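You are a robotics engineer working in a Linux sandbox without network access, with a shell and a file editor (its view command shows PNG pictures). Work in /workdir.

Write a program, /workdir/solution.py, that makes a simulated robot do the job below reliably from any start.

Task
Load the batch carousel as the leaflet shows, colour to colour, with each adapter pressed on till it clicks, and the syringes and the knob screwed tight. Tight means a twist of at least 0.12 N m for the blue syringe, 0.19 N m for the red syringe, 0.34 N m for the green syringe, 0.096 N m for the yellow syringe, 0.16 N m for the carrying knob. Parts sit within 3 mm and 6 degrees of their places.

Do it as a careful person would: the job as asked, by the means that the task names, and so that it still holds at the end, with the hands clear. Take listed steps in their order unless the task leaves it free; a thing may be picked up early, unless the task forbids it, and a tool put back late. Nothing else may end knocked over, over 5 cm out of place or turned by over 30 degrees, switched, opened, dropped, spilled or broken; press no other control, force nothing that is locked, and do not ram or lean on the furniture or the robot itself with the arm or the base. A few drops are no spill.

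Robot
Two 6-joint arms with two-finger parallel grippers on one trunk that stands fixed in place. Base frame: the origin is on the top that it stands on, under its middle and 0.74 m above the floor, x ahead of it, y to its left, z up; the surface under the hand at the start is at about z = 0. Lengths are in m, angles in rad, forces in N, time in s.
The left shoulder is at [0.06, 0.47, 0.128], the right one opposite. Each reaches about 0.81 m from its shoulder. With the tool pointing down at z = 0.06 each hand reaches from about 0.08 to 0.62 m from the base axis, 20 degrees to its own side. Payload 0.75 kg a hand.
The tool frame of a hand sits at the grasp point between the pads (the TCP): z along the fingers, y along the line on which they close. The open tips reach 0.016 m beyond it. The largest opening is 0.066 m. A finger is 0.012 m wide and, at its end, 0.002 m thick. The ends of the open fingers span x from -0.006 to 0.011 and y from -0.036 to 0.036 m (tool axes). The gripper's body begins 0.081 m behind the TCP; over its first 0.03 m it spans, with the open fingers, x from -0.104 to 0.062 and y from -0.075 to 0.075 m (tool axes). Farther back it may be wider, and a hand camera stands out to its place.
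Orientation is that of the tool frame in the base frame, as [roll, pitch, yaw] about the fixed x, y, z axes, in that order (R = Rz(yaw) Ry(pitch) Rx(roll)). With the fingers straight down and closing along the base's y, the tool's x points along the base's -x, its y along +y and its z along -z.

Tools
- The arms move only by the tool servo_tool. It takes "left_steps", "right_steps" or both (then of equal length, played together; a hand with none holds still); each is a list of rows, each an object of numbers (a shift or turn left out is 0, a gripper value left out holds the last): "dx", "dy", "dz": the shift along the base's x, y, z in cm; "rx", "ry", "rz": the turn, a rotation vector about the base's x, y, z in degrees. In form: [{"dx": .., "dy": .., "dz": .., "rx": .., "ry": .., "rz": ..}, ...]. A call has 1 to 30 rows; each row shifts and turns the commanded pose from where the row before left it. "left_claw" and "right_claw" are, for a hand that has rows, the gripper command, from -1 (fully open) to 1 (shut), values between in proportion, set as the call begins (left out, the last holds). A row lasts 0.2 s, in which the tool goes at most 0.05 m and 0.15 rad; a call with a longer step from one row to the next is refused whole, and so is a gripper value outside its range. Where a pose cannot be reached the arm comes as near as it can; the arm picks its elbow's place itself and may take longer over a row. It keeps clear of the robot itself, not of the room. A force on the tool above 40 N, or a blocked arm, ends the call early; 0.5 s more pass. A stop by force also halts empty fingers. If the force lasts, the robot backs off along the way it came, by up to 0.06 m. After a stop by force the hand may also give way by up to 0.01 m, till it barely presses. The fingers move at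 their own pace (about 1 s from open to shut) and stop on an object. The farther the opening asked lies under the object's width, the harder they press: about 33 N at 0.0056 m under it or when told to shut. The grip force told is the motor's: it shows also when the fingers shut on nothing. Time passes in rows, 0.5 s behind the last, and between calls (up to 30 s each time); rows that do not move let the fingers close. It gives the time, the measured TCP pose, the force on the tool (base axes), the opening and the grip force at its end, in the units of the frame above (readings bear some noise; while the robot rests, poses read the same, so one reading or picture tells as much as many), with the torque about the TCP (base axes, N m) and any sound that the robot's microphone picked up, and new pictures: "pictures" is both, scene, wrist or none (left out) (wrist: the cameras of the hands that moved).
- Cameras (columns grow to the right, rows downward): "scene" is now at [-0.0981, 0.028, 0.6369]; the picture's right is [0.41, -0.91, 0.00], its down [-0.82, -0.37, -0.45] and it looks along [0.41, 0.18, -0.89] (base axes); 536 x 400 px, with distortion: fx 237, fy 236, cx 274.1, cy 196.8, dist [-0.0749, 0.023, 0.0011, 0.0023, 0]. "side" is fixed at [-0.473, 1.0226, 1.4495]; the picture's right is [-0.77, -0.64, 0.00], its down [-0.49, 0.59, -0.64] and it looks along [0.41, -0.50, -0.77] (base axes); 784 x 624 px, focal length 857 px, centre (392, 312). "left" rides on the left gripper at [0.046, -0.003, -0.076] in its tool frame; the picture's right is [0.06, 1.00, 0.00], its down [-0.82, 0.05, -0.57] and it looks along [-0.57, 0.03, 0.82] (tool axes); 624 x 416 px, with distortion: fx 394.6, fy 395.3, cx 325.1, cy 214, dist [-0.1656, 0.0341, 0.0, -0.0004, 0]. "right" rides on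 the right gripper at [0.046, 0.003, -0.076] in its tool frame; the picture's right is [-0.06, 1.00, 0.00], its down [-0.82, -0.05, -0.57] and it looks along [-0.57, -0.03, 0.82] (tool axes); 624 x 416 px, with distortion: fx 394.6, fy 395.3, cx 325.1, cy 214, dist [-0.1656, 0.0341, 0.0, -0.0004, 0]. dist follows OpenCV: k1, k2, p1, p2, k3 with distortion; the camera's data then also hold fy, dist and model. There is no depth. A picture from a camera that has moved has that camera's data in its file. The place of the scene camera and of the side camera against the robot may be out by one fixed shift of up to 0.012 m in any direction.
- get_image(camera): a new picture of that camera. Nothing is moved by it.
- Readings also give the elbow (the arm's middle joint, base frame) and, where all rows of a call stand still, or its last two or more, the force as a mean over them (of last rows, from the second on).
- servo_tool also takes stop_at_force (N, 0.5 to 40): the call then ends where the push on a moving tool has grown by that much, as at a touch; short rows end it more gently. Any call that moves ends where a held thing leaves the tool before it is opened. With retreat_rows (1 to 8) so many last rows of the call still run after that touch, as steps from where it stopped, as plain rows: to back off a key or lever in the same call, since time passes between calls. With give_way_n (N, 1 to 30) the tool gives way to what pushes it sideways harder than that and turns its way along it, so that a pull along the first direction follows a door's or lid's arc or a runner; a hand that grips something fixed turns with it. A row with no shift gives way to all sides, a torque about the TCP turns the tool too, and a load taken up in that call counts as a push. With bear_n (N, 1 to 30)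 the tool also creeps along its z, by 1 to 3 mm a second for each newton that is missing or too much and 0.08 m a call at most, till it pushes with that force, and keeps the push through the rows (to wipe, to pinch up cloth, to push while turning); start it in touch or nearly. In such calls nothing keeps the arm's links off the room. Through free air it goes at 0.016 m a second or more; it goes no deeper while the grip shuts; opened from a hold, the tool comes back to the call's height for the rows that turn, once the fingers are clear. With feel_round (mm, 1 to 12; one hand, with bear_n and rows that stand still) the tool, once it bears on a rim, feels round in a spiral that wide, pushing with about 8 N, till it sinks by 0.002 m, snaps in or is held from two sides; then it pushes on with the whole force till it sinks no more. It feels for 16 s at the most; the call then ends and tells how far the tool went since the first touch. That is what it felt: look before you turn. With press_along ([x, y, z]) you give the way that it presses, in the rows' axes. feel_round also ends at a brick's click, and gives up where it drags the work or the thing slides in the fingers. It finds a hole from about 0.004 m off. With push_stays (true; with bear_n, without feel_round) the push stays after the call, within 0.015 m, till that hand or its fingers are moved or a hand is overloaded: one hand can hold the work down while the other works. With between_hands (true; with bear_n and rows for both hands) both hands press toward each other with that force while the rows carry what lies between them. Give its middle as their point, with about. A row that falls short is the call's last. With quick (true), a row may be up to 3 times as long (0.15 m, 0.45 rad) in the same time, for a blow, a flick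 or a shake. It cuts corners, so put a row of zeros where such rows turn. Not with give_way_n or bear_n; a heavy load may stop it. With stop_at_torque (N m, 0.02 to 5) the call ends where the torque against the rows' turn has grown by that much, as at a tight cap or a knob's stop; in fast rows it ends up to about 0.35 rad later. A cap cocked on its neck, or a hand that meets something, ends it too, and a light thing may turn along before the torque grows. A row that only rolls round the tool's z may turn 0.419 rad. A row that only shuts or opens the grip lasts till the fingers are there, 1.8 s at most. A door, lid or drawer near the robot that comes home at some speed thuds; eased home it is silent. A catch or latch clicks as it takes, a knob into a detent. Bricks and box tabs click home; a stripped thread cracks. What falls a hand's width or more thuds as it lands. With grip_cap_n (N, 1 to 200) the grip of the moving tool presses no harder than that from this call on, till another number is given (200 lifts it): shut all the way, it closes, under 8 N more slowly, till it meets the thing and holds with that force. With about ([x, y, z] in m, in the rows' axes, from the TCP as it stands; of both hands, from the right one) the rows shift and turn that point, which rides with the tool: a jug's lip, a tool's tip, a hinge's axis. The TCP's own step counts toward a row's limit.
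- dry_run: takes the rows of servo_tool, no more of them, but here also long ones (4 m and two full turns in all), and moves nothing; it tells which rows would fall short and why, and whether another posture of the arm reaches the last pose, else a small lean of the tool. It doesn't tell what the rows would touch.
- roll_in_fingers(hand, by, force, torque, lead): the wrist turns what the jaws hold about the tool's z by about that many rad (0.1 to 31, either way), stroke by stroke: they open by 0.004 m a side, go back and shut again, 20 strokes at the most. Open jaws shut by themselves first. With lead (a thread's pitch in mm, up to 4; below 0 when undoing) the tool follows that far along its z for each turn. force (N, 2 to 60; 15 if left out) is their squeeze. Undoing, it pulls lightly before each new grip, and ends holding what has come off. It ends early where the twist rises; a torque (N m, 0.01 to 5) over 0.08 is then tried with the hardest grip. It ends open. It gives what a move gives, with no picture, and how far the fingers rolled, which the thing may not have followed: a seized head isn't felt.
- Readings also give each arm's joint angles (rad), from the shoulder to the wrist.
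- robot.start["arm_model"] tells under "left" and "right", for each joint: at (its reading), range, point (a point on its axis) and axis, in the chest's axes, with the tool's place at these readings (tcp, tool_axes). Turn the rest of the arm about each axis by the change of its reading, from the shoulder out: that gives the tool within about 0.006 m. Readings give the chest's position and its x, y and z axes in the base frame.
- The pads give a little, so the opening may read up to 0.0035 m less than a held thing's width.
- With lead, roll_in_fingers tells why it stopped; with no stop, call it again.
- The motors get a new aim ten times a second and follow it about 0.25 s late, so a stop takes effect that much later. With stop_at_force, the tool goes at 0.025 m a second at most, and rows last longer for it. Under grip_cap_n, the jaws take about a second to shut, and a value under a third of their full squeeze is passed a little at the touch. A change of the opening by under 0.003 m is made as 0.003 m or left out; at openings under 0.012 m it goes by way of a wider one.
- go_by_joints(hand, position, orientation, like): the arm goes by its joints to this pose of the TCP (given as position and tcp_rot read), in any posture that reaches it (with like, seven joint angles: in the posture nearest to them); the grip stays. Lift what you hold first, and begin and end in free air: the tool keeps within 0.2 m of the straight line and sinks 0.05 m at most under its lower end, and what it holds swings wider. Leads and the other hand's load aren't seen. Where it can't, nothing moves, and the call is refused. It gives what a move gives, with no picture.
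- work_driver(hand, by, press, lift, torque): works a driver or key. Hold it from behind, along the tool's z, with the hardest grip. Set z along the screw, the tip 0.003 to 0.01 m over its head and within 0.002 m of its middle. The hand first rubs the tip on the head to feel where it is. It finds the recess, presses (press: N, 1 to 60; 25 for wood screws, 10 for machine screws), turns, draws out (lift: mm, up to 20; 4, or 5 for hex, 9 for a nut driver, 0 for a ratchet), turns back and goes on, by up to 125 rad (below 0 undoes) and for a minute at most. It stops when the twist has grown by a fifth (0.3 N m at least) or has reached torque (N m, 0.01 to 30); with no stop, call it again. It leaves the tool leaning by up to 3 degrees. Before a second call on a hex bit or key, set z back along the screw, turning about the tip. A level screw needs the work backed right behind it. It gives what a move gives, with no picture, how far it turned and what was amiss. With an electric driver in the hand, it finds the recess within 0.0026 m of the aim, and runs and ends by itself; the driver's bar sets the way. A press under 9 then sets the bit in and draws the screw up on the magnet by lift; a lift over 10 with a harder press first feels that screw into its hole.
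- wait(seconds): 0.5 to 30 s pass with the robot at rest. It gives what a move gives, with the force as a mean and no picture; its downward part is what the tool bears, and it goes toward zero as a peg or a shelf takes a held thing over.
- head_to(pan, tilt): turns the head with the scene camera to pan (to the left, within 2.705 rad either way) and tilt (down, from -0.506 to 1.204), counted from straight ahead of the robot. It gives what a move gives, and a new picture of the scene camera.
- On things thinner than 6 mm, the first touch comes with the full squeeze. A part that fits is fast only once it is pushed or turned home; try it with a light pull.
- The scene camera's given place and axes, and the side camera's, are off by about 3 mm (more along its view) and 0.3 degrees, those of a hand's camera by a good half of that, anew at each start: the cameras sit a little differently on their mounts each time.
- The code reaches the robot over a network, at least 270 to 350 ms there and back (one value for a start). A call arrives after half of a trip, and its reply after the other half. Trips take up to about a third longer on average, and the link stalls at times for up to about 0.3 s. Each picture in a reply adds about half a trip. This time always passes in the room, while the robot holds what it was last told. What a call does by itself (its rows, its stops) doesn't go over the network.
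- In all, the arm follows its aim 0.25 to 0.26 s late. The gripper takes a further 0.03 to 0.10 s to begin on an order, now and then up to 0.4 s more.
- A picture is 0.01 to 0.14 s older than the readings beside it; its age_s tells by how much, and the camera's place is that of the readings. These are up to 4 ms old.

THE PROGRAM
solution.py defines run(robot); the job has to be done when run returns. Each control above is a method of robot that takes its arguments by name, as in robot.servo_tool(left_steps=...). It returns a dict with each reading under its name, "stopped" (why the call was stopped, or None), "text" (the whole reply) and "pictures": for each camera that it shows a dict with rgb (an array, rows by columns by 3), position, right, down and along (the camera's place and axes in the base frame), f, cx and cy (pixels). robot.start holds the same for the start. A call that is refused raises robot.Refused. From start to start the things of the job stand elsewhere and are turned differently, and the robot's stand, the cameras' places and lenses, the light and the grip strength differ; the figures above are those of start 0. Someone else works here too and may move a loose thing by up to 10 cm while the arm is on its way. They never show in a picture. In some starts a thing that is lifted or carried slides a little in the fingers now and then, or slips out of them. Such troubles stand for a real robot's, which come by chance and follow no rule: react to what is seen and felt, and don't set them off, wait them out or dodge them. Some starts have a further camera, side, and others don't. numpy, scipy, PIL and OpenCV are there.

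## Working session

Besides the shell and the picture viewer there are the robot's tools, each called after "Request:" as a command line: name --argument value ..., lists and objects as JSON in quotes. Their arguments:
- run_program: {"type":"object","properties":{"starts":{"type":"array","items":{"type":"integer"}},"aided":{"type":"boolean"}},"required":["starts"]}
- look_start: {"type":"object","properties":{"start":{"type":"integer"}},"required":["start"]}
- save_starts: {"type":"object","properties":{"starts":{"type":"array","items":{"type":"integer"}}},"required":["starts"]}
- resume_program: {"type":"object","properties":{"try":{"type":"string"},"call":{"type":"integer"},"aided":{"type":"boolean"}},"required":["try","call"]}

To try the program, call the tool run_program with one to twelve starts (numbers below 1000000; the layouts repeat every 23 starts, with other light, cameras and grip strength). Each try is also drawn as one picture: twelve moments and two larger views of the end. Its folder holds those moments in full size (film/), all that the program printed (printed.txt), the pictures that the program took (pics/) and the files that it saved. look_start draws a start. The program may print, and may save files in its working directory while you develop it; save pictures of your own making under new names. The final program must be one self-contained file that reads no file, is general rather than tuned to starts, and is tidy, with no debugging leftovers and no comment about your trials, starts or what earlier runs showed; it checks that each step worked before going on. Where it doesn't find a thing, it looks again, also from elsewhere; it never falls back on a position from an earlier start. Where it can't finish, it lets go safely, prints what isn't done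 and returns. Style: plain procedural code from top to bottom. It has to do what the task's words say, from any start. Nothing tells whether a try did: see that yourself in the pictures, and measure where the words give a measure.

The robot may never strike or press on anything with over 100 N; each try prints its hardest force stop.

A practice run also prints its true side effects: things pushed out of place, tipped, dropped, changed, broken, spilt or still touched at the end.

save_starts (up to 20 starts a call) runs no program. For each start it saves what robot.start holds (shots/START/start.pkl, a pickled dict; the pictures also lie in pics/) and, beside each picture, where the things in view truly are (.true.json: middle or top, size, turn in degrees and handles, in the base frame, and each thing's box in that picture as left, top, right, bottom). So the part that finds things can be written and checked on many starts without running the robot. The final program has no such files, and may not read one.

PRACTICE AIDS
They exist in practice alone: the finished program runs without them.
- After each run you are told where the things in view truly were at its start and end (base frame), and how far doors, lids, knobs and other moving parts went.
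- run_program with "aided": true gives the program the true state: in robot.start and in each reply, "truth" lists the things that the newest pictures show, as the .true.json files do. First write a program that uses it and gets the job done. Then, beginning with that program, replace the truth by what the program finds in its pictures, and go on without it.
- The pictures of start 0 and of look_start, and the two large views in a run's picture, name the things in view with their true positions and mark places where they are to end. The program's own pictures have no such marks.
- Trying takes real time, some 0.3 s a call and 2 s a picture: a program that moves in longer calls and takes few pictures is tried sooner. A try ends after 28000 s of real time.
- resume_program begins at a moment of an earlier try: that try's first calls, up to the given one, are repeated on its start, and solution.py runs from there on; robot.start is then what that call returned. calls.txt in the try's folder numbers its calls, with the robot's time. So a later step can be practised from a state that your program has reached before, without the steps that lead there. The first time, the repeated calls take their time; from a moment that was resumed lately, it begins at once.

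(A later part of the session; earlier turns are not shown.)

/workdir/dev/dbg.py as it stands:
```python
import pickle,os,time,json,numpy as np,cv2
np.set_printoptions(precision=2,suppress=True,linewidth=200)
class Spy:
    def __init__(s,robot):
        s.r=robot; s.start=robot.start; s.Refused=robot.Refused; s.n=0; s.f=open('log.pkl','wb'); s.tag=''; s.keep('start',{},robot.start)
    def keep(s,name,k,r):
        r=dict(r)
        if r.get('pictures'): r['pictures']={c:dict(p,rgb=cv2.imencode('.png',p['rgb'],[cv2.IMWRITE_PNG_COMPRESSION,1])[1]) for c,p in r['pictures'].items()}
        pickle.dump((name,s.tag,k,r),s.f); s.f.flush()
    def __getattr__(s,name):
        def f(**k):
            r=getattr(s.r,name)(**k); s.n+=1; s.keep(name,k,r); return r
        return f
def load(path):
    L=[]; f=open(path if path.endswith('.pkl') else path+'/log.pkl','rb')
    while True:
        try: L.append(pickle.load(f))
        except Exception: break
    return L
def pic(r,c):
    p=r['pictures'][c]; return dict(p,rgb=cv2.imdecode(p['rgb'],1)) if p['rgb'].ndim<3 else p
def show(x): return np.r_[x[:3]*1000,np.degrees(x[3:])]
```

```bash
cd /workdir; cat src/p1_base.py src/p2_models.py src/p3_vision.py
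```

```text
from functools import cache
from heapq import heappop, heappush
from itertools import islice, product

import cv2
import numpy as np
from scipy.optimize import least_squares
from scipy.spatial import cKDTree
from scipy.spatial.distance import cdist
from scipy.spatial.transform import Rotation

# ---------------------------------------------------------------- poses

UP = np.array([0.0, 0.0, 1.0])


def frame(R=None, p=(0, 0, 0)):
    T = np.eye(4)
    if R is not None:
        T[:3, :3] = R
    T[:3, 3] = p
    return T


def rot(w):
    return cv2.Rodrigues(np.array(w, float))[0]


def rotvec(R):
    return Rotation.from_matrix(R).as_rotvec()


def rot_y(a):
    c, s = np.cos(a), np.sin(a)
    return np.array([[c, 0, s], [0, 1, 0], [-s, 0, c]])


def rot_z(a):
    c, s = np.cos(a), np.sin(a)
    return np.array([[c, -s, 0], [s, c, 0], [0, 0, 1]])


def inv(T):
    return frame(T[:3, :3].T, -T[:3, :3].T @ T[:3, 3])


def apply(T, points):
    return np.asarray(points, float) @ T[:3, :3].T + T[:3, 3]


def length(v):
    return np.linalg.norm(v, axis=-1)


def unit(v):
    v = np.asarray(v, float)
    return v / np.maximum(length(v), 1e-12)[..., None]


def small(x):
    """The pose of a shift and a rotation vector."""
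    return frame(rot(x[3:6]), x[:3])


def six(T):
    return np.r_[T[:3, 3], rotvec(T[:3, :3])]


def moved(T, shift):
    return frame(T[:3, :3], T[:3, 3] + shift)


def raised(T, height):
    return moved(T, UP * height)


def swing(a, b):
    """The least rotation that takes direction a to direction b."""
    axis = np.cross(a, b)
    if length(axis) < 1e-9 and np.dot(a, b) < 0:
        return rot(np.pi * unit(np.cross(a, [0.6, 0.48, 0.64])))
    return rot(unit(axis) * np.arctan2(length(axis), np.dot(a, b)))


def backed(T, distance):
    """A tool pose drawn back along its fingers."""
    return moved(T, -distance * T[:3, 2])


def spun(T, angle):
    return T @ frame(rot_z(angle))


def lean_of(T):
    """The angle between a pose's z and the way up."""
    return np.arccos(np.clip(T[2, 2], -1, 1))


def angles(step):
    return np.radians(np.arange(-180, 180, step))


def heading(v):
    return np.arctan2(v[1], v[0])


def level(angle):
    return np.array([np.cos(angle), np.sin(angle), 0.0])


def wrap(angle):
    return (angle + np.pi) % (2 * np.pi) - np.pi


def pointing(yaw, pitch=0.0):
    """Tool axes with the fingers down, then swung out toward the heading yaw by pitch."""
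    return rot_z(yaw) @ rot_y(-pitch) @ np.diag([-1.0, 1.0, -1.0])


# ---------------------------------------------------------------- shapes of the parts

RED, GREEN, BLUE, YELLOW, TABLE, WHITE, METAL, GLASS, RUBBER, BLACK = range(10)
COLOURS = {"yellow": YELLOW, "green": GREEN, "red": RED, "blue": BLUE}
PAINT = np.array([[200, 45, 40], [35, 140, 75], [40, 95, 180], [225, 170, 35], [150] * 3,
                  [220] * 3, [160] * 3, [120] * 3, [100] * 3, [40] * 3], float)
TINT = PAINT - PAINT.mean(1, keepdims=True)
RING_ANGLE = {"green": 45, "red": 135, "blue": 225, "yellow": 315}
RING_CIRCLE, PLATE_RADIUS, PLATE_TOP = 0.0663, 0.1, 0.018

# The height of each part's foot when it is in place, and how far it goes into or over what takes it.
SEAT = {"knob": 0.034, "cup": 0.018, "vial": 0.023, "adapter": 0.0705, "syringe": 0.0919, "stack": 0.0919}
ENTRY = {"knob": 0.014, "cup": 0.0075, "vial": 0.019, "adapter": 0.0095, "syringe": 0.0076, "stack": 0.019}

# Where the middle of each part's paint lies along its axis, and how the part may rest: the lean of its axis
# in degrees and the height of that middle. The likeliest rest comes first.
MIDDLE = {"knob": 0.056, "cup": 0.013, "vial": 0.02, "adapter": 0.008, "syringe": 0.064, "stack": 0.064, "socket": 0.025}
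RESTS = {"knob": [(84, 0.0147), (0, 0.056), (180, 0.0106)], "cup": [(0, 0.013), (90, 0.021), (180, 0.011)],
         "vial": [(0, 0.02), (90, 0.015)], "adapter": [(0, 0.008), (90, 0.0143), (125, 0.0148)],
         "syringe": [(90, 0.0095), (0, 0.072)], "stack": [(92, 0.011), (0, 0.133)], "socket": [(0, 0.025)]}


def solid(*corners):
    """A body of revolution: corners of its profile as (radius, height) in mm, each with the material that follows."""
    a = np.array(corners, float)
    profile = a[:, :2] / 1000
    passed = np.r_[0, np.cumsum(length(np.diff(profile, axis=0)))]
    marks = np.linspace(0, passed[-1], int(passed[-1] / 0.004) + 2)
    skin = [r * level(angle) + z * UP
            for r, z in zip(np.interp(marks, passed, profile[:, 0]), np.interp(marks, passed, profile[:, 1]))
            for angle in np.linspace(0, 2 * np.pi, int(2 * np.pi * r / 0.004) + 1, endpoint=False)]
    return {"profile": profile, "material": a[:-1, 2].astype(int), "skin": np.array(skin)}


@cache
def shape_of(kind, c=BLACK):
    if kind == "cup":
        return solid((0, 0, c), (19.5, 0, c), (21, 1.5, c), (21, 24, c), (17.5, 24, c), (15.9, 22.4, c),
                     (15.9, 5, c), (0, 5, c))
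    if kind == "vial":
        return solid((0, 0, GLASS), (15, 0, GLASS), (15.25, 5.8, c), (15.25, 37.6, GLASS), (15, 39, GLASS),
                     (8, 46, GLASS), (8, 49.5, GLASS), (10, 49.5, GLASS), (10, 56, GLASS), (9, 57, METAL),
                     (4.3, 57, RUBBER), (0, 57, RUBBER))
    if kind == "adapter":
        return solid((0, 0, c), (14.5, 0, c), (14.5, 13.5, c), (7, 15.6, WHITE), (7, 21.4, WHITE),
                     (3.2, 21.4, WHITE), (3.2, 29, WHITE), (0, 29, WHITE))
    if kind == "syringe":
        return solid((0, 0, WHITE), (6.05, 0, WHITE), (6.05, 7.5, WHITE), (8.5, 10.8, WHITE), (8.5, 39.8, c),
                     (8.5, 82.4, WHITE), (10.5, 82.4, WHITE), (10.5, 85.4, WHITE), (4.5, 85.4, c), (4.5, 95.7, c),
                     (9.2, 95.7, c), (9.2, 98, c), (0, 98, c))
    if kind == "socket":
        return solid((13, 6, RUBBER), (13, 31.5, TABLE), (9.5, 31.5, BLACK), (9.5, 8, BLACK), (0, 8, BLACK))
    return solid((0, 0, BLACK), (4.2, 0, METAL), (10.3, 0, METAL), (10.3, 15.5, METAL), (7.2, 19.7, METAL),
                 (7.2, 45.7, BLACK), (10.7, 45.7, BLACK), (14.7, 50, BLACK), (14.7, 64.1, BLACK),
                 (12.2, 66.6, BLACK), (0, 66.6, BLACK))


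def placed(T, bodies):
    return [(body, T @ pose) for body, pose in bodies]


@cache
def bodies_of(kind, colour):
    """A part as a list of (solid, pose); a stack is a syringe with its adapter and vial on it."""
    kinds = ("syringe", "adapter", "vial") if kind == "stack" else (kind,)
    return [(shape_of(k, COLOURS.get(colour, BLACK)), raised(frame(), SEAT[k] - SEAT[kind] if k != kind else 0))
            for k in kinds]


def points_on(bodies):
    return np.vstack([apply(T, body["skin"]) for body, T in bodies])


@cache
def skin_of(kind):
    """Points on a part's surface, with the wings of a syringe's flange."""
    points = points_on(bodies_of(kind, None))
    wings = [0.015 * level(a) + 0.084 * UP for a in angles(20) if abs(np.sin(a)) > 0.6]
    return np.vstack([points, wings]) if kind in ("syringe", "stack") else points


def ring_place(colour):
    return RING_CIRCLE * level(np.radians(RING_ANGLE[colour])) + UP * PLATE_TOP


CAROUSEL = [(solid((0, 2, METAL), (100, 2, METAL), (100, 17.4, WHITE), (99.4, 18, WHITE), (0, 18, WHITE)), frame()),
            (solid((12, 18, METAL), (12, 34, METAL), (4, 34, METAL), (4, 47, METAL), (3, 48, METAL), (0, 48, METAL)), frame())]
CAROUSEL += [(solid((27.8, 0, c), (27.8, 7.5, c), (22.9, 7.5, c), (21.9, 6.5, c), (21.9, 0, c)),
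              frame(None, ring_place(colour))) for colour, c in COLOURS.items()]


# ---------------------------------------------------------------- pictures and outline fitting

# How many pixels away an outline is sought in each round of a fit.
NEAR, FAR = (8, 4, 2), (24, 14, 8, 5, 3, 2)


def make_view(picture):
    """A white-balanced picture with its lens data."""
    rgb = picture["rgb"].astype(np.float32)
    some = rgb[::3, ::3].reshape(-1, 3)
    bright = some.mean(1)
    grey = (bright > 80) & (some.max(1) < 245) & (np.ptp(some, axis=1) < 0.3 * bright)
    cast = np.median(some[grey] / bright[grey, None], axis=0) if grey.sum() > 200 else np.ones(3)
    u, _, v = np.linalg.svd(np.column_stack([picture["right"], picture["down"], picture["along"]]))
    return {"image": cv2.GaussianBlur(rgb / cast.astype(np.float32), (0, 0), 0.7),
            "free": np.full(rgb.shape[:2], 99, np.float32), "pose": frame(u @ v, picture["position"]),
            "f": np.array([picture["f"], picture.get("fy", picture["f"])]),
            "centre": np.array([picture["cx"], picture["cy"]]) - 0.5,
            "dist": np.array(picture.get("dist", np.zeros(5)), float)}


def distance_from_fingers(view, opening):
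    """For each pixel of a hand's picture, how many pixels it lies from that hand's fingers."""
    covered = np.zeros(view["free"].shape, np.uint8)
    for side in (-1, 1):
        corners = [(x * breadth, side * (opening / 2 + y), z) for x in (-1, 1)
                   for z, breadth, ys in ((0.018, 0.008, (-0.001, 0.005)), (-0.035, 0.028, (0.002, 0.034)),
                                          (-0.06, 0.028, (0.003, 0.045))) for y in ys]
        pixels = project(view, apply(inv(view["in_tool"]), corners))
        cv2.fillConvexPoly(covered, cv2.convexHull(pixels.astype(np.int32)), 1)
    dull = (view["image"].max(2) < 85) & (np.ptp(view["image"], axis=2) < 22)
    fingers = cv2.morphologyEx(covered & dull, cv2.MORPH_OPEN, np.ones((3, 3)))
    return cv2.distanceTransform(1 - fingers, cv2.DIST_L2, 3)


def project(view, points):
    """Pixels of points given in the camera's frame."""
    x = points[..., :2] / np.maximum(points[..., 2:], 1e-3)
    k1, k2, p1, p2, k3 = view["dist"]
    r2 = np.minimum((x ** 2).sum(-1, keepdims=True), 2.5)
    a, b = x[..., :1], x[..., 1:]
    skew = np.concatenate([2 * p1 * a * b + p2 * (r2 + 2 * a * a), p1 * (r2 + 2 * b * b) + 2 * p2 * a * b], -1)
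    return (x * (1 + r2 * (k1 + r2 * (k2 + r2 * k3))) + skew) * view["f"] + view["centre"]


def rays(view, pixels):
    """Lines of sight of pixels in the camera's frame."""
    pixels = np.asarray(pixels, float)
    x = (pixels - view["centre"]) / view["f"]
    one = np.ones(pixels.shape[:-1] + (1,))
    for _ in range(10):
        x = x + (pixels - project(view, np.concatenate([x, one], -1))) / view["f"]
    return np.concatenate([x, one], -1)


def sample(image, pixels):
    grid = pixels.astype(np.float32).reshape(-1, pixels.shape[-2], 2)
    values = cv2.remap(image, grid, None, cv2.INTER_LINEAR, borderMode=cv2.BORDER_REPLICATE)
    return values.reshape(pixels.shape[:-1] + image.shape[2:])


def cast_rays(sights, bodies):
    """Depth and material that lines of sight meet among (solid, pose in the camera's frame) bodies."""
    depth, material = np.full(len(sights), np.inf), np.full(len(sights), TABLE)
    for body, T in bodies:
        eye, d, profile = -T[:3, :3].T @ T[:3, 3], sights @ T[:3, :3], body["profile"]
        middle = (profile[:, 1].max() + profile[:, 1].min()) / 2
        away = eye - UP * middle
        size = (profile[:, 0] ** 2 + (profile[:, 1] - middle) ** 2).max()
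        near = np.nonzero(away @ away - (d @ away) ** 2 / (d * d).sum(1) < size * 1.01)[0]
        if not len(near):
            continue
        d = d[near]
        (r0, z0), (r1, z1) = profile[:-1].T, profile[1:].T
        flat = np.abs(z1 - z0) < 1e-7
        slope = (r1 - r0) / np.where(flat, 1, z1 - z0)
        r, dr = r0 + slope * (eye[2] - z0), slope * d[:, 2:]
        a = (d[:, :2] ** 2).sum(1, keepdims=True) - dr * dr
        b = (d[:, :2] @ eye[:2])[:, None] - r * dr
        with np.errstate(all="ignore"):
            root = np.sqrt(b * b - a * (eye[:2] @ eye[:2] - r * r))
            t = np.stack([(-b - root) / a, (-b + root) / a])
            z = eye[2] + t * d[:, 2:]
            wall = np.where((t > 0) & (z >= np.minimum(z0, z1)) & (z <= np.maximum(z0, z1)), t, np.inf).min(0)
            t = (z0 - eye[2]) / d[:, 2:]
            r = np.hypot(eye[0] + t * d[:, :1], eye[1] + t * d[:, 1:2])
            face = np.where((t > 0) & (r >= np.minimum(r0, r1)) & (r <= np.maximum(r0, r1)), t, np.inf)
        t = np.where(flat, face, wall)
        first, t = t.argmin(1), t.min(1)
        closer = t < depth[near]
        depth[near[closer]], material[near[closer]] = t[closer], body["material"][first[closer]]
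    return depth, material


def outline(view, body, T, gap):
    """Points on a body's rims and side contours, gap pixels apart, with their tangents (its own frame)."""
    profile, eye, out = body["profile"], -T[:3, :3].T @ T[:3, 3], []
    for i, (r, z) in enumerate(profile):
        density = view["f"][0] / max(length(eye - UP * z), 0.03) / gap
        if r > 0:
            a = np.linspace(0, 2 * np.pi, int(np.clip(2 * np.pi * r * density, 12, 160)), endpoint=False)
            out.append(np.column_stack([r * np.cos(a), r * np.sin(a), a * 0 + z, -np.sin(a), np.cos(a), a * 0]))
        dr, dz = profile[min(i + 1, len(profile) - 1)] - profile[i]
        if abs(dz) < 1e-6:
            continue
        cosine = (dz * r - dr * (z - eye[2])) / (dz * max(length(eye[:2]), 1e-6))
        if abs(cosine) < 1:
            count = max(1, int(np.hypot(dr, dz) * density))
            share = (np.arange(count)[:, None] + 0.5) / count
            for a in heading(eye) + np.arccos(cosine) * np.array([1, -1]):
                step = dr * level(a) + dz * UP
                out.append(np.hstack([r * level(a) + z * UP + share * step, share * 0 + unit(step)]))
    return np.vstack(out)


def edges(view, bodies, use, gap=3.0):
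    """Where the first `use` bodies should show a border between two materials."""
    lines = [outline(view, body, T, gap) for body, T in bodies[:use]]
    owner = np.repeat(np.arange(len(lines)), [len(line) for line in lines])
    own = np.vstack(lines)[:, :3]
    points = np.vstack([apply(T, line[:, :3]) for line, (_, T) in zip(lines, bodies)])
    ahead = points + 1e-4 * np.vstack([line[:, 3:] @ T[:3, :3].T for line, (_, T) in zip(lines, bodies)])
    pixels = project(view, points)
    keep = (points[:, 2] > 0.02) & (pixels > 3).all(1) & (pixels < np.array(view["free"].shape[::-1]) - 4).all(1)
    owner, own, points, ahead, pixels = owner[keep], own[keep], points[keep], ahead[keep], pixels[keep]
    normal = unit((project(view, ahead) - pixels)[:, ::-1] * [1, -1])
    sights = points / points[:, 2:]
    across = unit(np.cross(ahead / ahead[:, 2:] - sights, UP)) / view["f"][0]
    depth, material = cast_rays(np.vstack([sights + k * across for k in (-0.05, 0.05, -2.5, 2.5)]), bodies)
    depth, material = depth.reshape(4, -1), material.reshape(4, -1)
    look = np.where(material[:2].min(0) < TABLE, np.minimum(material, TABLE), material)
    keep = (depth[:2].min(0) > points[:, 2] - 0.003) & (look[0] != look[1]) & (look[:2] == look[2:]).all(0)
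    keep &= (material[:2].min(0) < TABLE) | (material[:2] != GLASS).all(0)
    before, after = material[0, keep], material[1, keep]
    tinted = np.minimum(before, after) < TABLE
    step = PAINT[after, 0] - PAINT[before, 0]
    return {"owner": owner[keep], "own": own[keep], "pixels": pixels[keep], "normal": normal[keep], "tinted": tinted,
            "contrast": np.where(tinted[:, None], unit(TINT[after] - TINT[before]), np.sign(step)[:, None] / 3),
            "signed": tinted | ((before != METAL) & (after != METAL)) | (np.maximum(before, after) >= RUBBER)}


def find_edges(view, edge, reach):
    """The picture's nearest matching border along each edge normal, with a weight."""
    s = np.arange(-reach - 1.5, reach + 1.6, 0.5)
    pixels = edge["pixels"][:, None] + s[None, :, None] * edge["normal"][:, None]
    values = (sample(view["image"], pixels) * edge["contrast"][:, None]).sum(2)
    rise, s = (values[:, 4:] - values[:, :-4]) / 2, s[2:-2]
    rise = np.where(edge["signed"][:, None], rise, np.abs(rise))
    peak = (rise[:, 1:-1] >= rise[:, :-2]) & (rise[:, 1:-1] > rise[:, 2:]) & (sample(view["free"], pixels)[:, 3:-3] > 4)
    score = np.where(peak, rise[:, 1:-1], 0) * np.exp(-0.5 * (s[1:-1] / (0.8 * reach)) ** 2)
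    j, i = score.argmax(1) + 1, np.arange(len(score))
    a, b, c = rise[i, j - 1], rise[i, j], rise[i, j + 1]
    offset = s[j] + 0.5 * np.clip(0.5 * (a - c) / np.minimum(a - 2 * b + c, -1e-6), -1, 1)
    return edge["pixels"] + offset[:, None] * edge["normal"], np.where(score.max(1) > 3, np.minimum(b / 12, 1), 0)


def fit_outline(view, scene, spread, use, reaches):
    """Fits the numbers x of scene(x), a list of bodies, to the picture; spread tells how far from 0 they may lie.

    Gives x, the share of the outline that matches, and the number of outline points in sight."""
    x = np.zeros(len(spread))
    for reach in reaches:
        edge = edges(view, scene(x), use)
        if len(edge["owner"]) < 8:
            return x, 0.0, 0
        found, weight = find_edges(view, edge, reach)

        def misses(numbers):
            poses = np.array([T for _, T in scene(numbers)[:use]])[edge["owner"]]
            points = np.einsum("nij,nj->ni", poses[:, :3, :3], edge["own"]) + poses[:, :3, 3]
            return ((project(view, points) - found) * edge["normal"]).sum(1)

        miss = misses(x)
        slopes = np.column_stack([misses(x + d) - miss for d in np.diag(spread / 1000)]) * 1000
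        step = np.zeros(len(x))
        for k in range(6):
            w = weight / (1 + ((miss + slopes @ step) / max(0.6, reach / 3 * 0.8 ** k)) ** 2) ** 2
            step = -np.linalg.solve(slopes.T @ (slopes * w[:, None]) + np.eye(len(x)),
                                    slopes.T @ (w * miss) + x / spread)
        x = x + step * spread
    in_sight = sample(view["free"], edge["pixels"]) > 4
    matches = (np.abs(miss + slopes @ step) < 1.2) & (weight > 0) & in_sight
    return x, matches.sum() / max(in_sight.sum(), 1), in_sight.sum()


def best_turn(view, bodies, use, reach):
    """The small turn of the camera's frame that lays an outline best on the picture, and the contrast along it."""
    edge = edges(view, bodies, use, gap=7)
    if len(edge["owner"]) < 8:
        return frame(), 0.0
    best = np.zeros(2)
    for step, span in ((3, reach), (1, 3)):
        steps = np.arange(-span, span + 1, step)
        shifts = np.stack(np.meshgrid(steps, steps), -1).reshape(-1, 2) + best
        pixels, half = edge["pixels"] + shifts[:, None], (step / 2 + 1) * edge["normal"]
        rise = ((sample(view["image"], pixels + half) - sample(view["image"], pixels - half)) * edge["contrast"]).sum(2)
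        rise = np.clip(np.where(edge["signed"], rise, 0.3 * np.abs(rise)), -40, 40)
        contrast = (rise * (sample(view["free"], pixels) > 3)).mean(1)
        best = shifts[contrast.argmax()]
    middle = edge["pixels"].mean(0)
    return frame(swing(rays(view, middle), rays(view, middle + best))), contrast.max()


def fit_pose(view, bodies, pose, pivot, spread, others, reaches, use=None):
    """Fits a thing's pose to a picture by shifting it along, and turning it about, the axes of the frame `pivot`.

    With `use`, only so many of its bodies count; the rest, like the others, just hide them.
    Gives the pose, the share of the outline that matches, and the number of outline points in sight."""
    camera, local = inv(view["pose"]), inv(pivot) @ pose
    others = placed(camera, others)
    x, quality, count = fit_outline(view, lambda x: placed(camera @ pivot @ small(x) @ local, bodies) + others,
                                    np.maximum(spread, 1e-6), use or len(bodies), reaches)
    return small(six(pivot @ small(x) @ local)), quality, count


def evidence(fit):
    """How much a picture speaks for a fit: matching outline points count for it, the others against it."""
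    _, quality, count = fit
    return count * (quality - 0.4)


def carousel_in_view(view, guess):
    """The empty carousel's pose in the camera's frame, from a rough guess, and how well it fits."""
    for span in (60, 12):
        guess = best_turn(view, placed(guess, CAROUSEL), len(CAROUSEL), span)[0] @ guess
    x, quality, _ = fit_outline(view, lambda x: placed(guess @ small(x), CAROUSEL), np.array([0.01] * 3 + [0.06] * 3),
                                len(CAROUSEL), (16, 12, 8, 5, 3, 2))
    return guess @ small(x), quality
```

```bash
cd /workdir; cat src/p4_arm.py src/p5_find.py
```

```text
# ---------------------------------------------------------------- the arms

SHOULDER = {"left": np.array([0.06, 0.47, 0.128]), "right": np.array([0.06, -0.47, 0.128])}
UPPER_ARM, FOREARM, HAND, CRANK = np.hypot(0.3, 0.06), 0.3, 0.1997, np.arctan2(0.06, 0.3)
JOINT_LOW = np.array([-2.9, -1.7, 0.42, -2.6, 0.2, -3.0])
JOINT_HIGH = np.array([2.9, 1.17, 2.95, 2.6, 2.1, 3.0])
JOINT_PLAY = np.array([3.5, 10.0, 7.5, 3.5, 3.5, 3.5]) / 1000
OPENING = 0.066
LENS, SIGHT = np.array([0.046, 0.0, -0.076]), unit([-0.33, 0, 0.94])

state = {}


class Trouble(Exception):
    """A step did not work out."""


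def chain(hand, q):
    """The tool's pose at joint angles q, with a point on each joint's axis and the axes."""
    turret = rot_z(q[0])
    forearm = turret @ rot_y(q[1] + q[2])
    elbow = SHOULDER[hand] + UPPER_ARM * (turret @ rot_y(q[1] + CRANK))[:, 2]
    wrist = elbow + FOREARM * forearm[:, 2]
    rolled = forearm @ rot_z(q[3])
    R = rolled @ rot_y(q[4]) @ rot_z(q[5])
    return (frame(R, wrist + HAND * R[:, 2]), np.array([SHOULDER[hand], SHOULDER[hand], elbow, wrist, wrist, wrist]),
            np.array([UP, turret[:, 1], turret[:, 1], forearm[:, 2], rolled[:, 1], R[:, 2]]))


def forward(hand, q):
    return chain(hand, q)[0]


def backward(hand, T):
    """Joint angles for a tool pose, elbow up; the arm is stretched where the pose is out of reach."""
    wrist = T[:3, 3] - HAND * T[:3, 2] - SHOULDER[hand]
    lean = np.arccos(wrist[2] / length(wrist))
    d = np.clip(length(wrist), 0.02, UPPER_ARM + FOREARM - 1e-6)
    shoulder = lean - np.arccos((UPPER_ARM ** 2 + d * d - FOREARM ** 2) / (2 * UPPER_ARM * d)) - CRANK
    forearm = lean + np.arccos((FOREARM ** 2 + d * d - UPPER_ARM ** 2) / (2 * FOREARM * d))
    M = (rot_z(heading(wrist)) @ rot_y(forearm)).T @ T[:3, :3]
    return np.array([heading(wrist), shoulder, forearm - shoulder, np.arctan2(M[1, 2], M[0, 2]),
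                     np.arccos(np.clip(M[2, 2], -1, 1)), np.arctan2(M[2, 1], -M[2, 0])])


def told_pose(hand):
    reading = state["reading"]
    return frame(Rotation.from_euler("xyz", reading[hand + "_tcp_rot"]).as_matrix(), reading[hand + "_position"])


def joints(hand):
    return state["joints"][hand].copy()


def true_pose(hand, q, errors=None):
    """The tool's real pose at read joint angles. Errors: six joint offsets, the base's shift, the camera's seat."""
    errors = state["errors"][hand] if errors is None else errors
    return moved(forward(hand, q + errors[:6]), errors[6:9])


def tool(hand):
    return true_pose(hand, joints(hand))


def joints_for(hand, T):
    errors = state["errors"][hand]
    q = backward(hand, moved(T, -errors[6:9])) - errors[:6]
    q[5] = wrap(q[5])
    return q


def in_range(q):
    return bool((q >= JOINT_LOW).all() and (q <= JOINT_HIGH).all())


def width(hand):
    return state["reading"][hand + "_width"]


def ask(control, **arguments):
    """Calls a control of the robot and keeps its readings."""
    try:
        reply = getattr(state["robot"], control)(**arguments)
    except state["robot"].Refused as refusal:
        raise Trouble(f"{control} was refused: {refusal}") from refusal
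    if "left_position" in reply:
        note_readings(reply)
    return reply


def note_readings(reply):
    state["reading"] = reply
    state["heard"] += str(reply.get("heard") or "")
    state["joints"] = {hand: backward(hand, told_pose(hand)) for hand in SHOULDER}


def aimed(hand):
    """The joint angles that the arm is commanded to; it rests a little off them."""
    return backward(hand, state["aim"][hand])


def row_between(a, b):
    """The shift and turn from one tool pose to another, in the units of a row."""
    return np.r_[(b[:3, 3] - a[:3, 3]) * 100, np.degrees(rotvec(b[:3, :3] @ a[:3, :3].T))]


def as_row(step):
    return dict(zip(("dx", "dy", "dz", "rx", "ry", "rz"), step.tolist()))


def play(hand, path, **options):
    """Leads the arm's command through a list of joint angles; tells whether the asked stop on torque ended it."""
    aims = [state["aim"][hand]] + [forward(hand, q) for q in path]
    rows = []
    for a, b in zip(aims, aims[1:]):
        step = row_between(a, b)
        count = int(max(length(step[:3]) / 4.9, length(step[3:]) / 8.5)) + 1
        rows += [as_row(step / count)] * count
    while rows:
        batch, rows = rows[:30], rows[30:]
        reply = ask("servo_tool", **{hand + "_steps": batch}, pictures="none", **options)
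        stopped = reply["stopped"]
        if "out of reach" in reply["text"] and (rows or length(row_between(aims[-1], told_pose(hand))[:3]) > 0.7):
            stopped = "out of reach"
        if stopped:
            state["aim"][hand] = told_pose(hand)
            if "stop_at_torque" in options and "torque" in stopped:
                return True
            raise Trouble(f"the {hand} arm was stopped: {stopped}")
    state["aim"][hand] = aims[-1]
    return False


def paced(hand, way, speed):
    """A dense list of joint angles thinned to one a row, easing in and out."""
    poses = [forward(hand, q) for q in way]
    cost = [max(length(b[:3, 3] - a[:3, 3]) / (0.2 * speed), length(rotvec(b[:3, :3] @ a[:3, :3].T)) / 0.135, 1e-6)
            for a, b in zip(poses, poses[1:])]
    passed = np.r_[0, np.cumsum(cost)]
    count = int(passed[-1]) + (3 if passed[-1] > 1 else 1)
    rates = np.minimum(np.minimum(np.arange(count) + 1, count - np.arange(count)) / 3, 1)
    marks = np.r_[0, np.cumsum(rates)] / rates.sum() * passed[-1]
    return np.column_stack([np.interp(marks, passed, column) for column in np.transpose(way)])


def follow(hand, way, speed=0.2):
    """Moves along joint angles, leading each joint by its friction play and easing the lead off at the end."""
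    path = paced(hand, way, speed)
    moving = np.ptp(path, axis=0) > 0.0009
    lead = np.sign(np.diff(path, axis=0)) * JOINT_PLAY * moving
    path[:, ~moving] = path[0, ~moving]
    path += aimed(hand) - path[0]
    play(hand, [*(path[1:] + lead), path[-1] + lead[-1], path[-1] + lead[-1], path[-1]])


def joint_line(a, b):
    return np.linspace(a, b, int(np.abs(b - a).max() / 0.08) + 2)


def straight_line(hand, a, b):
    """Joint angles that take the tool straight from joint angles a to b."""
    A, B = forward(hand, a), forward(hand, b)
    turn = rotvec(B[:3, :3] @ A[:3, :3].T)
    count = int(max(length(B[:3, 3] - A[:3, 3]) / 0.01, length(turn) / 0.08)) + 2
    return np.unwrap([backward(hand, frame(rot(turn * s) @ A[:3, :3], A[:3, 3] + s * (B[:3, 3] - A[:3, 3])))
                      for s in np.linspace(0, 1, count)], axis=0)


def off_by(hand, T, tip=(0, 0, 0)):
    """How far a point of the tool is from where a pose has it, in m. Height counts half, a degree as a millimetre."""
    here = tool(hand)
    return max(length((apply(T, tip) - apply(here, tip)) * [1, 1, 0.5]), length(six(inv(here) @ T)[3:]) * 0.057)


def go_straight(hand, T, speed=0.1, within=np.inf, tip=(0, 0, 0)):
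    """Moves straight to a pose; with `within`, corrects till the tool's point `tip` is that near.

    For a correction each joint backs off and arrives from the same side again, so that its friction acts alike."""
    goal = joints_for(hand, T)
    way = straight_line(hand, joints(hand), goal)
    follow(hand, way, speed)
    lead = JOINT_PLAY * np.where(way[-1] < way[-2], -1, 1)
    errs = [off_by(hand, T, tip)]  #DBG
    for attempt in range(6):
        if off_by(hand, T, tip) < within:
            break
        q = aimed(hand) + (goal - joints(hand)) / (1 + 0.6 * attempt)
        play(hand, [q + share * lead for share in (-1, -1, -0.5, 0, 0.5, 1, 1, 1, 0)])
        errs.append(off_by(hand, T, tip))  #DBG
    if len(errs) > 4: print("   errs", (np.array(errs) * 1000).round(1))  #DBG
    if off_by(hand, T, tip) > 4 * within:
        raise Trouble(f"the {hand} hand does not get to where it should be")


def set_fingers(hand, opening):
    if opening == 0 or abs(width(hand) - opening) > 0.002:
        claw = float(np.clip(1 - 2 * opening / OPENING, -1, 1))
        ask("servo_tool", **{hand + "_steps": [{}], hand + "_claw": claw}, pictures="none")


def camera_pose(hand, view, errors=None):
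    errors = state["errors"][hand] if errors is None else errors
    return true_pose(hand, view["joints"], errors) @ small(errors[9:]) @ view["mount"]


def snap(hand):
    """A new picture of a hand's camera, with the camera's real pose in the tool's frame and in the room."""
    view = make_view(ask("get_image", camera=hand)["pictures"][hand])
    state["mounts"][hand].append(six(inv(told_pose(hand)) @ view["pose"]))
    view["mount"] = small(np.mean(state["mounts"][hand], axis=0))
    view["joints"] = state["joints"][hand] = backward(hand, view["pose"] @ inv(view["mount"]))
    view["pose"] = camera_pose(hand, view)
    view["in_tool"] = small(state["errors"][hand][9:]) @ view["mount"]
    view["free"] = distance_from_fingers(view, width(hand))
    return view


def looking_at(point, R, distance):
    """The tool pose with axes R that shows a point between the fingers, that far from the camera."""
    return frame(R, point - R @ (LENS + distance * SIGHT))


# ---------------------------------------------------------------- finding things in pictures

def colour_mask(image, c):
    """Where a picture shows one of the four paints."""
    tint = image - image.mean(-1, keepdims=True)
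    strength = length(tint)
    return (tint @ unit(TINT[c]) > 0.93 * strength) & (strength > 0.28 * image.mean(-1) + 6)


def on_level(view, pixels, height):
    """Where lines of sight meet a level."""
    sights, eye = rays(view, pixels) @ view["pose"][:3, :3].T, view["pose"][:3, 3]
    return eye + sights * (height - eye[2]) / np.minimum(sights[..., 2:], -1e-3)


def find_carousel(view, filled):
    """The carousel's pose from its four rings anywhere in a picture, or None; some rings may be filled."""
    cell, xs, ys = 0.003, np.arange(-0.1, 0.8, 0.003), np.arange(-0.6, 0.8, 0.003)
    places = np.stack(np.broadcast_arrays(xs[:, None], ys[None], PLATE_TOP + 0.005), -1)
    plan = sample(view["image"], project(view, apply(inv(view["pose"]), places)))
    radius = np.hypot(*np.mgrid[-12:13, -12:13]) * cell
    ring, hole = np.abs(radius - 0.025) < 0.003, radius < 0.016
    rings = {colour: cv2.filter2D(colour_mask(plan, c).astype(np.float32), -1,
                                  ring / ring.sum() - hole / hole.sum() * (colour not in filled))
             for colour, c in COLOURS.items()}
    best, pose = 0.0, None
    for yaw in np.radians(np.arange(0, 360, 4)):
        score = sum(np.roll(np.maximum(rings[colour], 0), -np.rint(rot_z(yaw) @ ring_place(colour) / cell)[:2].astype(int),
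                            (0, 1)) for colour in COLOURS)
        if score.max() > best:
            i, j = np.unravel_index(score.argmax(), score.shape)
            best, pose = score.max(), frame(rot_z(yaw), [xs[i], ys[j], 0])
    state["dbg"] = best  #DBG
    return pose if best > 1.1 else None


def resting_pose(kind, middle, yaw, lean):
    """The pose of a part that has its paint's middle at a point and leans toward a heading."""
    R = rot_z(yaw) @ rot_y(lean)
    return frame(R, middle - MIDDLE[kind] * R[:, 2])


def middle_of(kind, pose):
    return apply(pose, UP * MIDDLE[kind])


def share_in_sight(view, kind, pose):
    """How much of a part lies within the picture and not behind the fingers."""
    pixels = project(view, apply(inv(view["pose"]) @ pose, skin_of(kind)[::5]))
    inside = (pixels > 3).all(1) & (pixels < np.array(view["free"].shape[::-1]) - 4).all(1)
    return (inside & (sample(view["free"], pixels) > 3)).mean()


def share_painted(view, kind, colour, pose, others):
    """Of the pixels that would show a part's paint only if it is there, the share that does."""
    points, c = apply(inv(view["pose"]) @ pose, skin_of(kind)), COLOURS.get(colour, BLACK)
    with_it, without = (cast_rays(points / points[:, 2:], placed(inv(view["pose"]), bodies))[1] == c
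                        for bodies in (others + placed(pose, bodies_of(kind, colour)), others))
    pixels = project(view, points)
    telling = with_it & ~without & (sample(view["free"], pixels) > 3)
    return (colour_mask(sample(view["image"], pixels), c) & telling).sum() / max(telling.sum(), 20)


def shifted_onto(view, bodies, pose, middle, reach):
    """A pose shifted on its middle's level so that the outline lies best on the picture, and the contrast along it."""
    camera = inv(view["pose"])
    turn, contrast = best_turn(view, placed(camera @ pose, bodies), len(bodies), reach)
    return moved(pose, on_level(view, project(view, apply(turn @ camera, middle)), middle[2]) - middle), contrast


def fit_resting(view, kind, colour, pose, others, give):
    """Fits a resting part to a picture; it may be higher or lower by about `give`, and slope if it is lying."""
    turns = [20 * give, 20 * give, 0.1] if 0.02 < lean_of(pose) < 3.12 else [0, 0, 0]
    return fit_pose(view, bodies_of(kind, colour), pose, frame(None, middle_of(kind, pose)),
                    [0.005, 0.005, give, *turns], others, NEAR)


def blobs(view, c):
    """Middles of the patches of a paint, or of black."""
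    if c == BLACK:
        dark = view["image"].max(2) < 0.5 * np.median(view["image"][view["free"] > 0])
        mask = dark & (np.ptp(view["image"], axis=2) < 12) & (view["free"] > 3)
    else:
        mask = colour_mask(view["image"], c)
    mask = cv2.morphologyEx(mask.astype(np.uint8), cv2.MORPH_OPEN, np.ones((4, 4)))
    density = cv2.GaussianBlur(mask.astype(np.float32), (0, 0), 7)
    density += cv2.GaussianBlur(density, (0, 0), 10) / 10
    peaks = (density == cv2.dilate(density, np.ones((21, 21)))) & (density > 0.25)
    return np.argwhere(peaks)[:, ::-1].astype(float)


def explain(view, pixel, colour, rests, others):
    """The part, of (kind, lean, height) rests, that best explains a patch of paint: its quality, kind and pose."""
    guesses = [(0.0, None, None)]
    for kind, lean, height in rests:
        middle = on_level(view, pixel, height)
        poses = [resting_pose(kind, middle, yaw, np.radians(lean)) for yaw in (angles(20) if lean % 180 else [0])]
        tries = [shifted_onto(view, bodies_of(kind, colour), pose, middle, 9 if lean % 180 else 15)
                 for pose in poses if share_in_sight(view, kind, pose) > 0.7]
        for pose, _ in sorted(tries, key=lambda t: -t[1])[:2]:
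            pose, quality, count = fit_resting(view, kind, colour, pose, others, 0.001 if lean % 180 else 0.0002)
            guesses.append((quality * share_in_sight(view, kind, pose) * min(count / 25, 1), kind, pose))
    return max(guesses, key=lambda guess: guess[0])


def features(view):
    """Lines of sight of a picture's distinct spots, in the room's axes, with their descriptions."""
    grey = np.clip(view["image"].mean(2), 0, 255).astype(np.uint8)
    spots, looks = cv2.SIFT_create(contrastThreshold=0.02).detectAndCompute(grey, (view["free"] > 6).astype(np.uint8))
    sights = unit(rays(view, np.array([spot.pt for spot in spots]).reshape(-1, 2)) @ view["pose"][:3, :3].T)
    return view["pose"][:3, 3], sights, looks


def triangulate(first, second):
    """Points that two pictures' features have in common."""
    (a, u, look_a), (b, v, look_b) = first, second
    if min(len(u), len(v)) < 2:
        return np.zeros((0, 3))
    pairs = np.array([(m.queryIdx, m.trainIdx) for m, n in cv2.BFMatcher().knnMatch(look_a, look_b, k=2)
                      if m.distance < 0.75 * n.distance], int).reshape(-1, 2)
    u, v = u[pairs[:, 0]], v[pairs[:, 1]]
    across = np.cross(u, v)
    square = np.maximum((across ** 2).sum(1), 1e-9)
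    s, t = (np.cross(b - a, v) * across).sum(1) / square, (np.cross(b - a, u) * across).sum(1) / square
    good = (np.abs(unit(across) @ (b - a)) < 0.003) & (square > 0.01) & (np.minimum(s, t) > 0.15) & (s < 0.8)
    return (a + s[:, None] * u)[good]


def upright_things(points):
    """Points on the leaflets, filled in from the planes that many seen points lie in, and on other tall things."""
    points, filled, random = points[points[:, 2] > 0.03], [], np.random.default_rng(0)
    while len(points) > 60:
        triples = points[random.integers(len(points), size=(600, 3))]
        normals = unit(np.cross(triples[:, 1] - triples[:, 0], triples[:, 2] - triples[:, 0]))
        within = np.abs(points @ normals.T - (triples[:, 0] * normals).sum(1)) < 0.005
        within &= (np.abs(normals[:, 2]) < 0.7) & (length(normals) > 0.5)
        chosen = within[:, within.sum(0).argmax()]
        board = densest_group(points[chosen])
        if len(board) < 60:
            break
        centre = board.mean(0)
        normal = np.linalg.svd(board - centre, full_matrices=False)[2][2]
        across = unit(np.cross(UP, normal))
        slope = np.cross(normal, across)
        u, v = (board - centre) @ across, (board - centre) @ slope
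        filled += [centre + a * across + b * slope for a in np.arange(u.min() - 0.02, u.max() + 0.025, 0.008)
                   for b in np.arange(-centre[2] / slope[2], v.max() + 0.025, 0.008)]
        points = points[~chosen]
    points = points[points[:, 2] > 0.065]
    crowded = (cdist(points, points) < 0.02).sum(1) > 5
    return np.vstack([np.reshape(filled, (-1, 3)), points[crowded]])


def densest_group(points):
    """The points that hang together with the most crowded one."""
    near = cdist(points, points) < 0.045
    near &= near.sum(1) > 4
    group = near[near.sum(1).argmax()] if len(points) else np.zeros(0, bool)
    for _ in range(20):
        group = near[group].any(0)
    return points[group]
```

```bash
cd /workdir/dev; cat v12.py; echo ------; cat off.py; echo -----; cat replay.py; echo ----; cat v8.py; echo ----; cat v10.py; ls ../runs | tail -30
```

```text
from off import *
ims=[]
for s in (71,73,75,78,79,82,84,86,89,90,91,80):
    L=Log(f'037_start{s}'); L.at(70); i=L.shots(15,66,'survey')[7]; v=L.view(i); im=draw(v,[],sc=1); im=np.clip(im*1.0,0,255).astype(np.uint8); C=inv(v['pose'])
    for y,c in ((0.5,(0,255,0)),(0.55,(255,0,255)),(0.6,(0,255,255))): cv2.polylines(im,[project(v,apply(C,[(x,y,0) for x in np.arange(0.25,0.8,0.02)])).astype(np.int32)],False,c,1)
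    for x in (0.3,0.4,0.5,0.6,0.7): cv2.polylines(im,[project(v,apply(C,[(x,y,0) for y in np.arange(0.45,0.63,0.02)])).astype(np.int32)],False,(255,255,0),1)
    ims.append(label(im[:,170:].copy(),str(s)))
sheet(ims,4)
------
from lib import *
class Log:
    """lazy log: pictures are read on demand"""
    def __init__(s,d):
        s.d=d if '/' in d else '/workdir/runs/'+d; s.f=open(s.d+'/log.pkl','rb'); s.pos=[]; s.L=[]
        while True:
            p=s.f.tell()
            try: n,t,k,r=pickle.load(s.f)
            except Exception: break
            s.pos.append(p); r=dict(r); r['pictures']={c:None for c in (r.get('pictures') or {})}; s.L.append((n,t,k,r))
    def full(s,i): s.f.seek(s.pos[i]); return pickle.load(s.f)[3]
    def __getitem__(s,i): return s.L[i]
    def __len__(s): return len(s.L)
    def at(s,i):
        ns=[int(f.split('_')[-1][:-4]) for f in glob.glob(s.d+'/state_*.pkl')]; n=max([x for x in ns if x<=i] or [min(ns)])
        state.update(pickle.load(open(f'{s.d}/state_{n}.pkl','rb')))
        state['mount']={h:small(np.mean(state['mounts'][h],axis=0)) for h in SHOULDER}; s.read(i)
    def read(s,i): note_readings(next(s.L[j][3] for j in range(i,-1,-1) if 'left_tcp_rot' in s.L[j][3]))
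    def view(s,i):
        s.read(i); h=s.L[i][2]['camera']; v=view_of(s.full(i),h,state['errors'][h],width(h)); state['joints'][h]=v['joints']; v['hand']=h; return v
    def shots(s,a,b,t=''): return [i for i in range(a,min(b,len(s))) if s.L[i][0]=='get_image' and t in s.L[i][1]]
def crop(im,view,point,size,sc):
    c=(project(view,apply(inv(view['pose']),point))*sc).astype(int); im=np.pad(im,((size,size),(size,size),(0,0))); c=np.clip(c,0,[im.shape[1]-2*size,im.shape[0]-2*size])
    return im[c[1]+size//2:c[1]+size//2+size,c[0]+size//2:c[0]+size//2+size].copy()
def label(im,t): cv2.putText(im,t,(3,14),0,0.5,(0,255,255),1); return im
def sheet(ims,cols,f='/workdir/v/a.png'):
    while len(ims)%cols: ims.append(ims[0]*0)
    cv2.imwrite(f,np.vstack([np.hstack(ims[r:r+cols]) for r in range(0,len(ims),cols)]))
def cases(d,t,pick=lambda i,tag:True):
    L=Log(d); B=pickle.load(open(L.d+'/before.pkl','rb')); L.at(70)
    for i,(tg,S) in sorted(B.items()):
        if tg.startswith(t) and L[i][1]==tg and pick(i,tg):
            state.update(S); state['mount']={h:small(np.mean(state['mounts'][h],axis=0)) for h in SHOULDER}
            yield i,tg,L.view(i)
-----
"""replay.py RUN...: replays each step of a run with its own program, and saves the state before each picture"""
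import sys,re,pickle,os,glob,copy,builtins
def one(d):
    d='/workdir/runs/'+d; G={}; exec(compile(open(d+'/solution.py').read(),'s','exec'),G); G['print']=lambda *a,**k:None
    f=open(d+'/log.pkl','rb'); pos=[]
    while True:
        p=f.tell()
        try: pickle.load(f)
        except Exception: break
        pos.append(p)
    class Off(BaseException): pass
    class Fake:
        class Refused(Exception): pass
        def __init__(s,n): s.n=n; s.tag=''
        def __getattr__(s,name):
            def call(**k):
                s.n+=1
                if s.n>=len(pos): raise Off()
                f.seek(pos[s.n]); nm,t,kk,r=pickle.load(f)
                if nm!=name: raise Off()
                if name=='get_image': out[s.n]=(s.tag,copy.deepcopy({k:v for k,v in G['state'].items() if k not in('robot','upright','reading')}))
                if r.get('pictures'): r['pictures']={c:G['pic'](r,c) for c in r['pictures']}
                return r
            return call
    out={}; off=0
    for m in re.finditer(r'^(\w+ \w+|knob) (\d+) \d+$',open(d+'/dbg.txt').read(),re.M):
        n=int(m.group(2))
        if not os.path.exists(f'{d}/state_{n}.pkl'): continue
        S=G['state']; S.clear(); S.update(pickle.load(open(f'{d}/state_{n}.pkl','rb'))); S['robot']=Fake(n); S['longest']=1e9; S['most']=99
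        try: G['attempt'](G['STEPS'][m.group(1).split()[-1]],G['named'](m.group(1)))
        except (Off,KeyError): off+=1
    pickle.dump(out,open(d+'/before.pkl','wb')); print(d,len(out),'off',off,flush=True)
for d in sys.argv[1:]: one(d)
----
from off import *
import time
reaches=lambda *a:True
import lib; lib.reaches=reaches
for s in sys.argv[1:]:
    L=Log(f'036_start{s}'); L.at(60); o=[]
    P=[p for p in state['parts'] if p['kind'] in SIDE_GRIPS and p['pose'] is not None]
    for p in P:
        if p['kind']=='syringe':
            for q in state['parts']:
                if q['kind']!='syringe': q['seated']=True
        t=time.process_time()
        try: hand,grip,th,op=plan_pick(p,0)
        except Trouble: o.append(p['name'][:4]+' none'); continue
        c=state['dbg']; t=time.process_time()-t; g=inv(grip); txt=f"{p['name'][:4]} {hand[0]} {c:.1f} {'+' if g[0,2]<0 else '-'} {apply(grip,UP*.01)[2]*1000:.0f}"
        if hand=='right':
            p.update(hand=hand,grip=grip); state['reading']['right_width']=th-.002; along,th=TOP_GRIP[p['kind']]
            m=plan_meeting(p,[grip_at(along,0,a) for a in ([-np.pi/2,np.pi/2] if th==FLANGE else angles(15))],WIDE); txt+=f" m{state['dbg']:.1f}" if m else ' mNone'; p['hand']=None
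        o.append(txt+f' {t:.0f}s')
    print(s,' | '.join(o),flush=True)
----
from off import *
import lib
for s,I in ((47,(93,868)),(60,(998,)),(64,(1122,)),(62,(996,)),(51,range(60,440)),(58,range(60,175))):
  for i,tg,v in cases(f'036_start{s}','held',lambda i,t:i in I):
    part=named(tg[5:]); lib.snap=lambda h:v
    if s in(51,58) and part['hand']=='right': continue
    class R: n=i
    state['robot']=R; look_at_load(part); del state['robot']
030_start14
031_start16
032_start16
033_start16
034_start16
035_start16
036_start46
036_start47
036_start49
036_start51
036_start53
036_start54
036_start57
036_start58
036_start60
036_start62
036_start64
036_start65
037_start71
037_start73
037_start75
037_start78
037_start79
037_start80
037_start82
037_start84
037_start86
037_start89
037_start90
037_start91
```

```bash
cd /workdir/dev; cp -r ../src ../old/src_e; sed -i "s/try: G\['attempt'\](G\['STEPS'\]\[m.group(1).split()\[-1\]\],G\['named'\](m.group(1)))/try: G['attempt'](G['try_part'],m.group(1).split()[-1],G['named'](m.group(1)))/" replay.py; grep -n attempt replay.py; (nohup python3 replay.py 037_start71 037_start78 037_start91 037_start82 037_start90 037_start86 037_start79 037_start73 037_start75 037_start80 037_start84 037_start89 > /tmp/replay37.txt 2>&1 &) ; python3 v12.py; cat lib.py | head -70
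```

```text
30:        try: G['attempt'](G['try_part'],m.group(1).split()[-1],G['named'](m.group(1)))
import sys,glob; sys.path.insert(0,'/workdir/dev')
from dbg import *
import builtins,traceback
for _f in sorted(glob.glob('/workdir/src/p[1-9]*.py')): exec(compile(open(_f).read(),_f,'exec'))
job_run=run; del run
def mounts(L):
    state.setdefault('heard',''); note_readings(L[0][3]); state['mount']={h:inv(told_pose(h))@make_view(pic(L[0][3],h))['pose'] for h in SHOULDER}
def view_of(r,h,errors=None,opening=.066):
    v=make_view(pic(r,h))
    if h=='scene': return v
    errors=np.zeros(15) if errors is None else errors
    v['mount']=state['mount'][h]; v['joints']=backward(h,v['pose']@inv(v['mount']))
    v['pose']=camera_pose(h,v,errors); v['in_tool']=small(errors[9:])@v['mount']; v['free']=distance_from_fingers(v,opening)
    return v
def draw(view,bodies,use=None,sc=2,im=None,col=(255,0,255)):
    if im is None: im=cv2.resize(np.clip(view['image'],0,255).astype(np.uint8)[:,:,::-1],None,fx=sc,fy=sc,interpolation=cv2.INTER_CUBIC).copy()
    if bodies:
        for p in edges(view,bodies,use or len(bodies))['pixels']:
            cv2.circle(im,(int(((p[0]+.5)*sc-.5)*16),int(((p[1]+.5)*sc-.5)*16)),12,col,-1,cv2.LINE_AA,4)
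    return im
def tag(t):
    if 'robot' in state: state['robot'].tag=t
def keep(): pickle.dump({k:v for k,v in state.items() if k not in('robot','log')},open(f'state_{state["robot"].n}.pkl','wb'))
def resume(robot,p):
    state.update(pickle.load(open('/workdir/runs/'+p+'.pkl','rb'))); state['robot']=Spy(robot); state['robot'].n=int(p.split('_')[-1]); state['troubles']=[]
def named(n): return next(p for p in state['parts'] if p['name']==n)
def print(*a,**k):
    if isinstance(state.get('robot'),Spy): 
        with open('dbg.txt','a') as f: builtins.print(*a,**k,file=f)
    else: builtins.print(*a,**k)
def summary():
    builtins.print('left over',[p['name'] for p in state['parts'] if not p['done']],'cpu',round(time.process_time()),'MB',__import__('resource').getrusage(0).ru_maxrss//1024,'troubles',[t[:70] for t in state['troubles']])
_attempt=attempt
def attempt(*a):
    if len(state["troubles"])>state.get("most",16): raise KeyError("too many troubles")
    return _attempt(*a)
_ask=ask
def ask(c,**k):
    if state['reading'].get('time',0)>state.get('longest',3400): raise KeyError('too long')
    return _ask(c,**k)
def whole(robot):
    state['troubles']=[]
    try: job_run(Spy(robot))
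    except Exception: builtins.print(traceback.format_exc()[-500:])
    summary()
def rest(robot,p):
    resume(robot,p)
    try:
        load_carousel()
        for h in SHOULDER: attempt(put_away,h)
    except Exception: builtins.print(traceback.format_exc()[-500:])
    summary()
```

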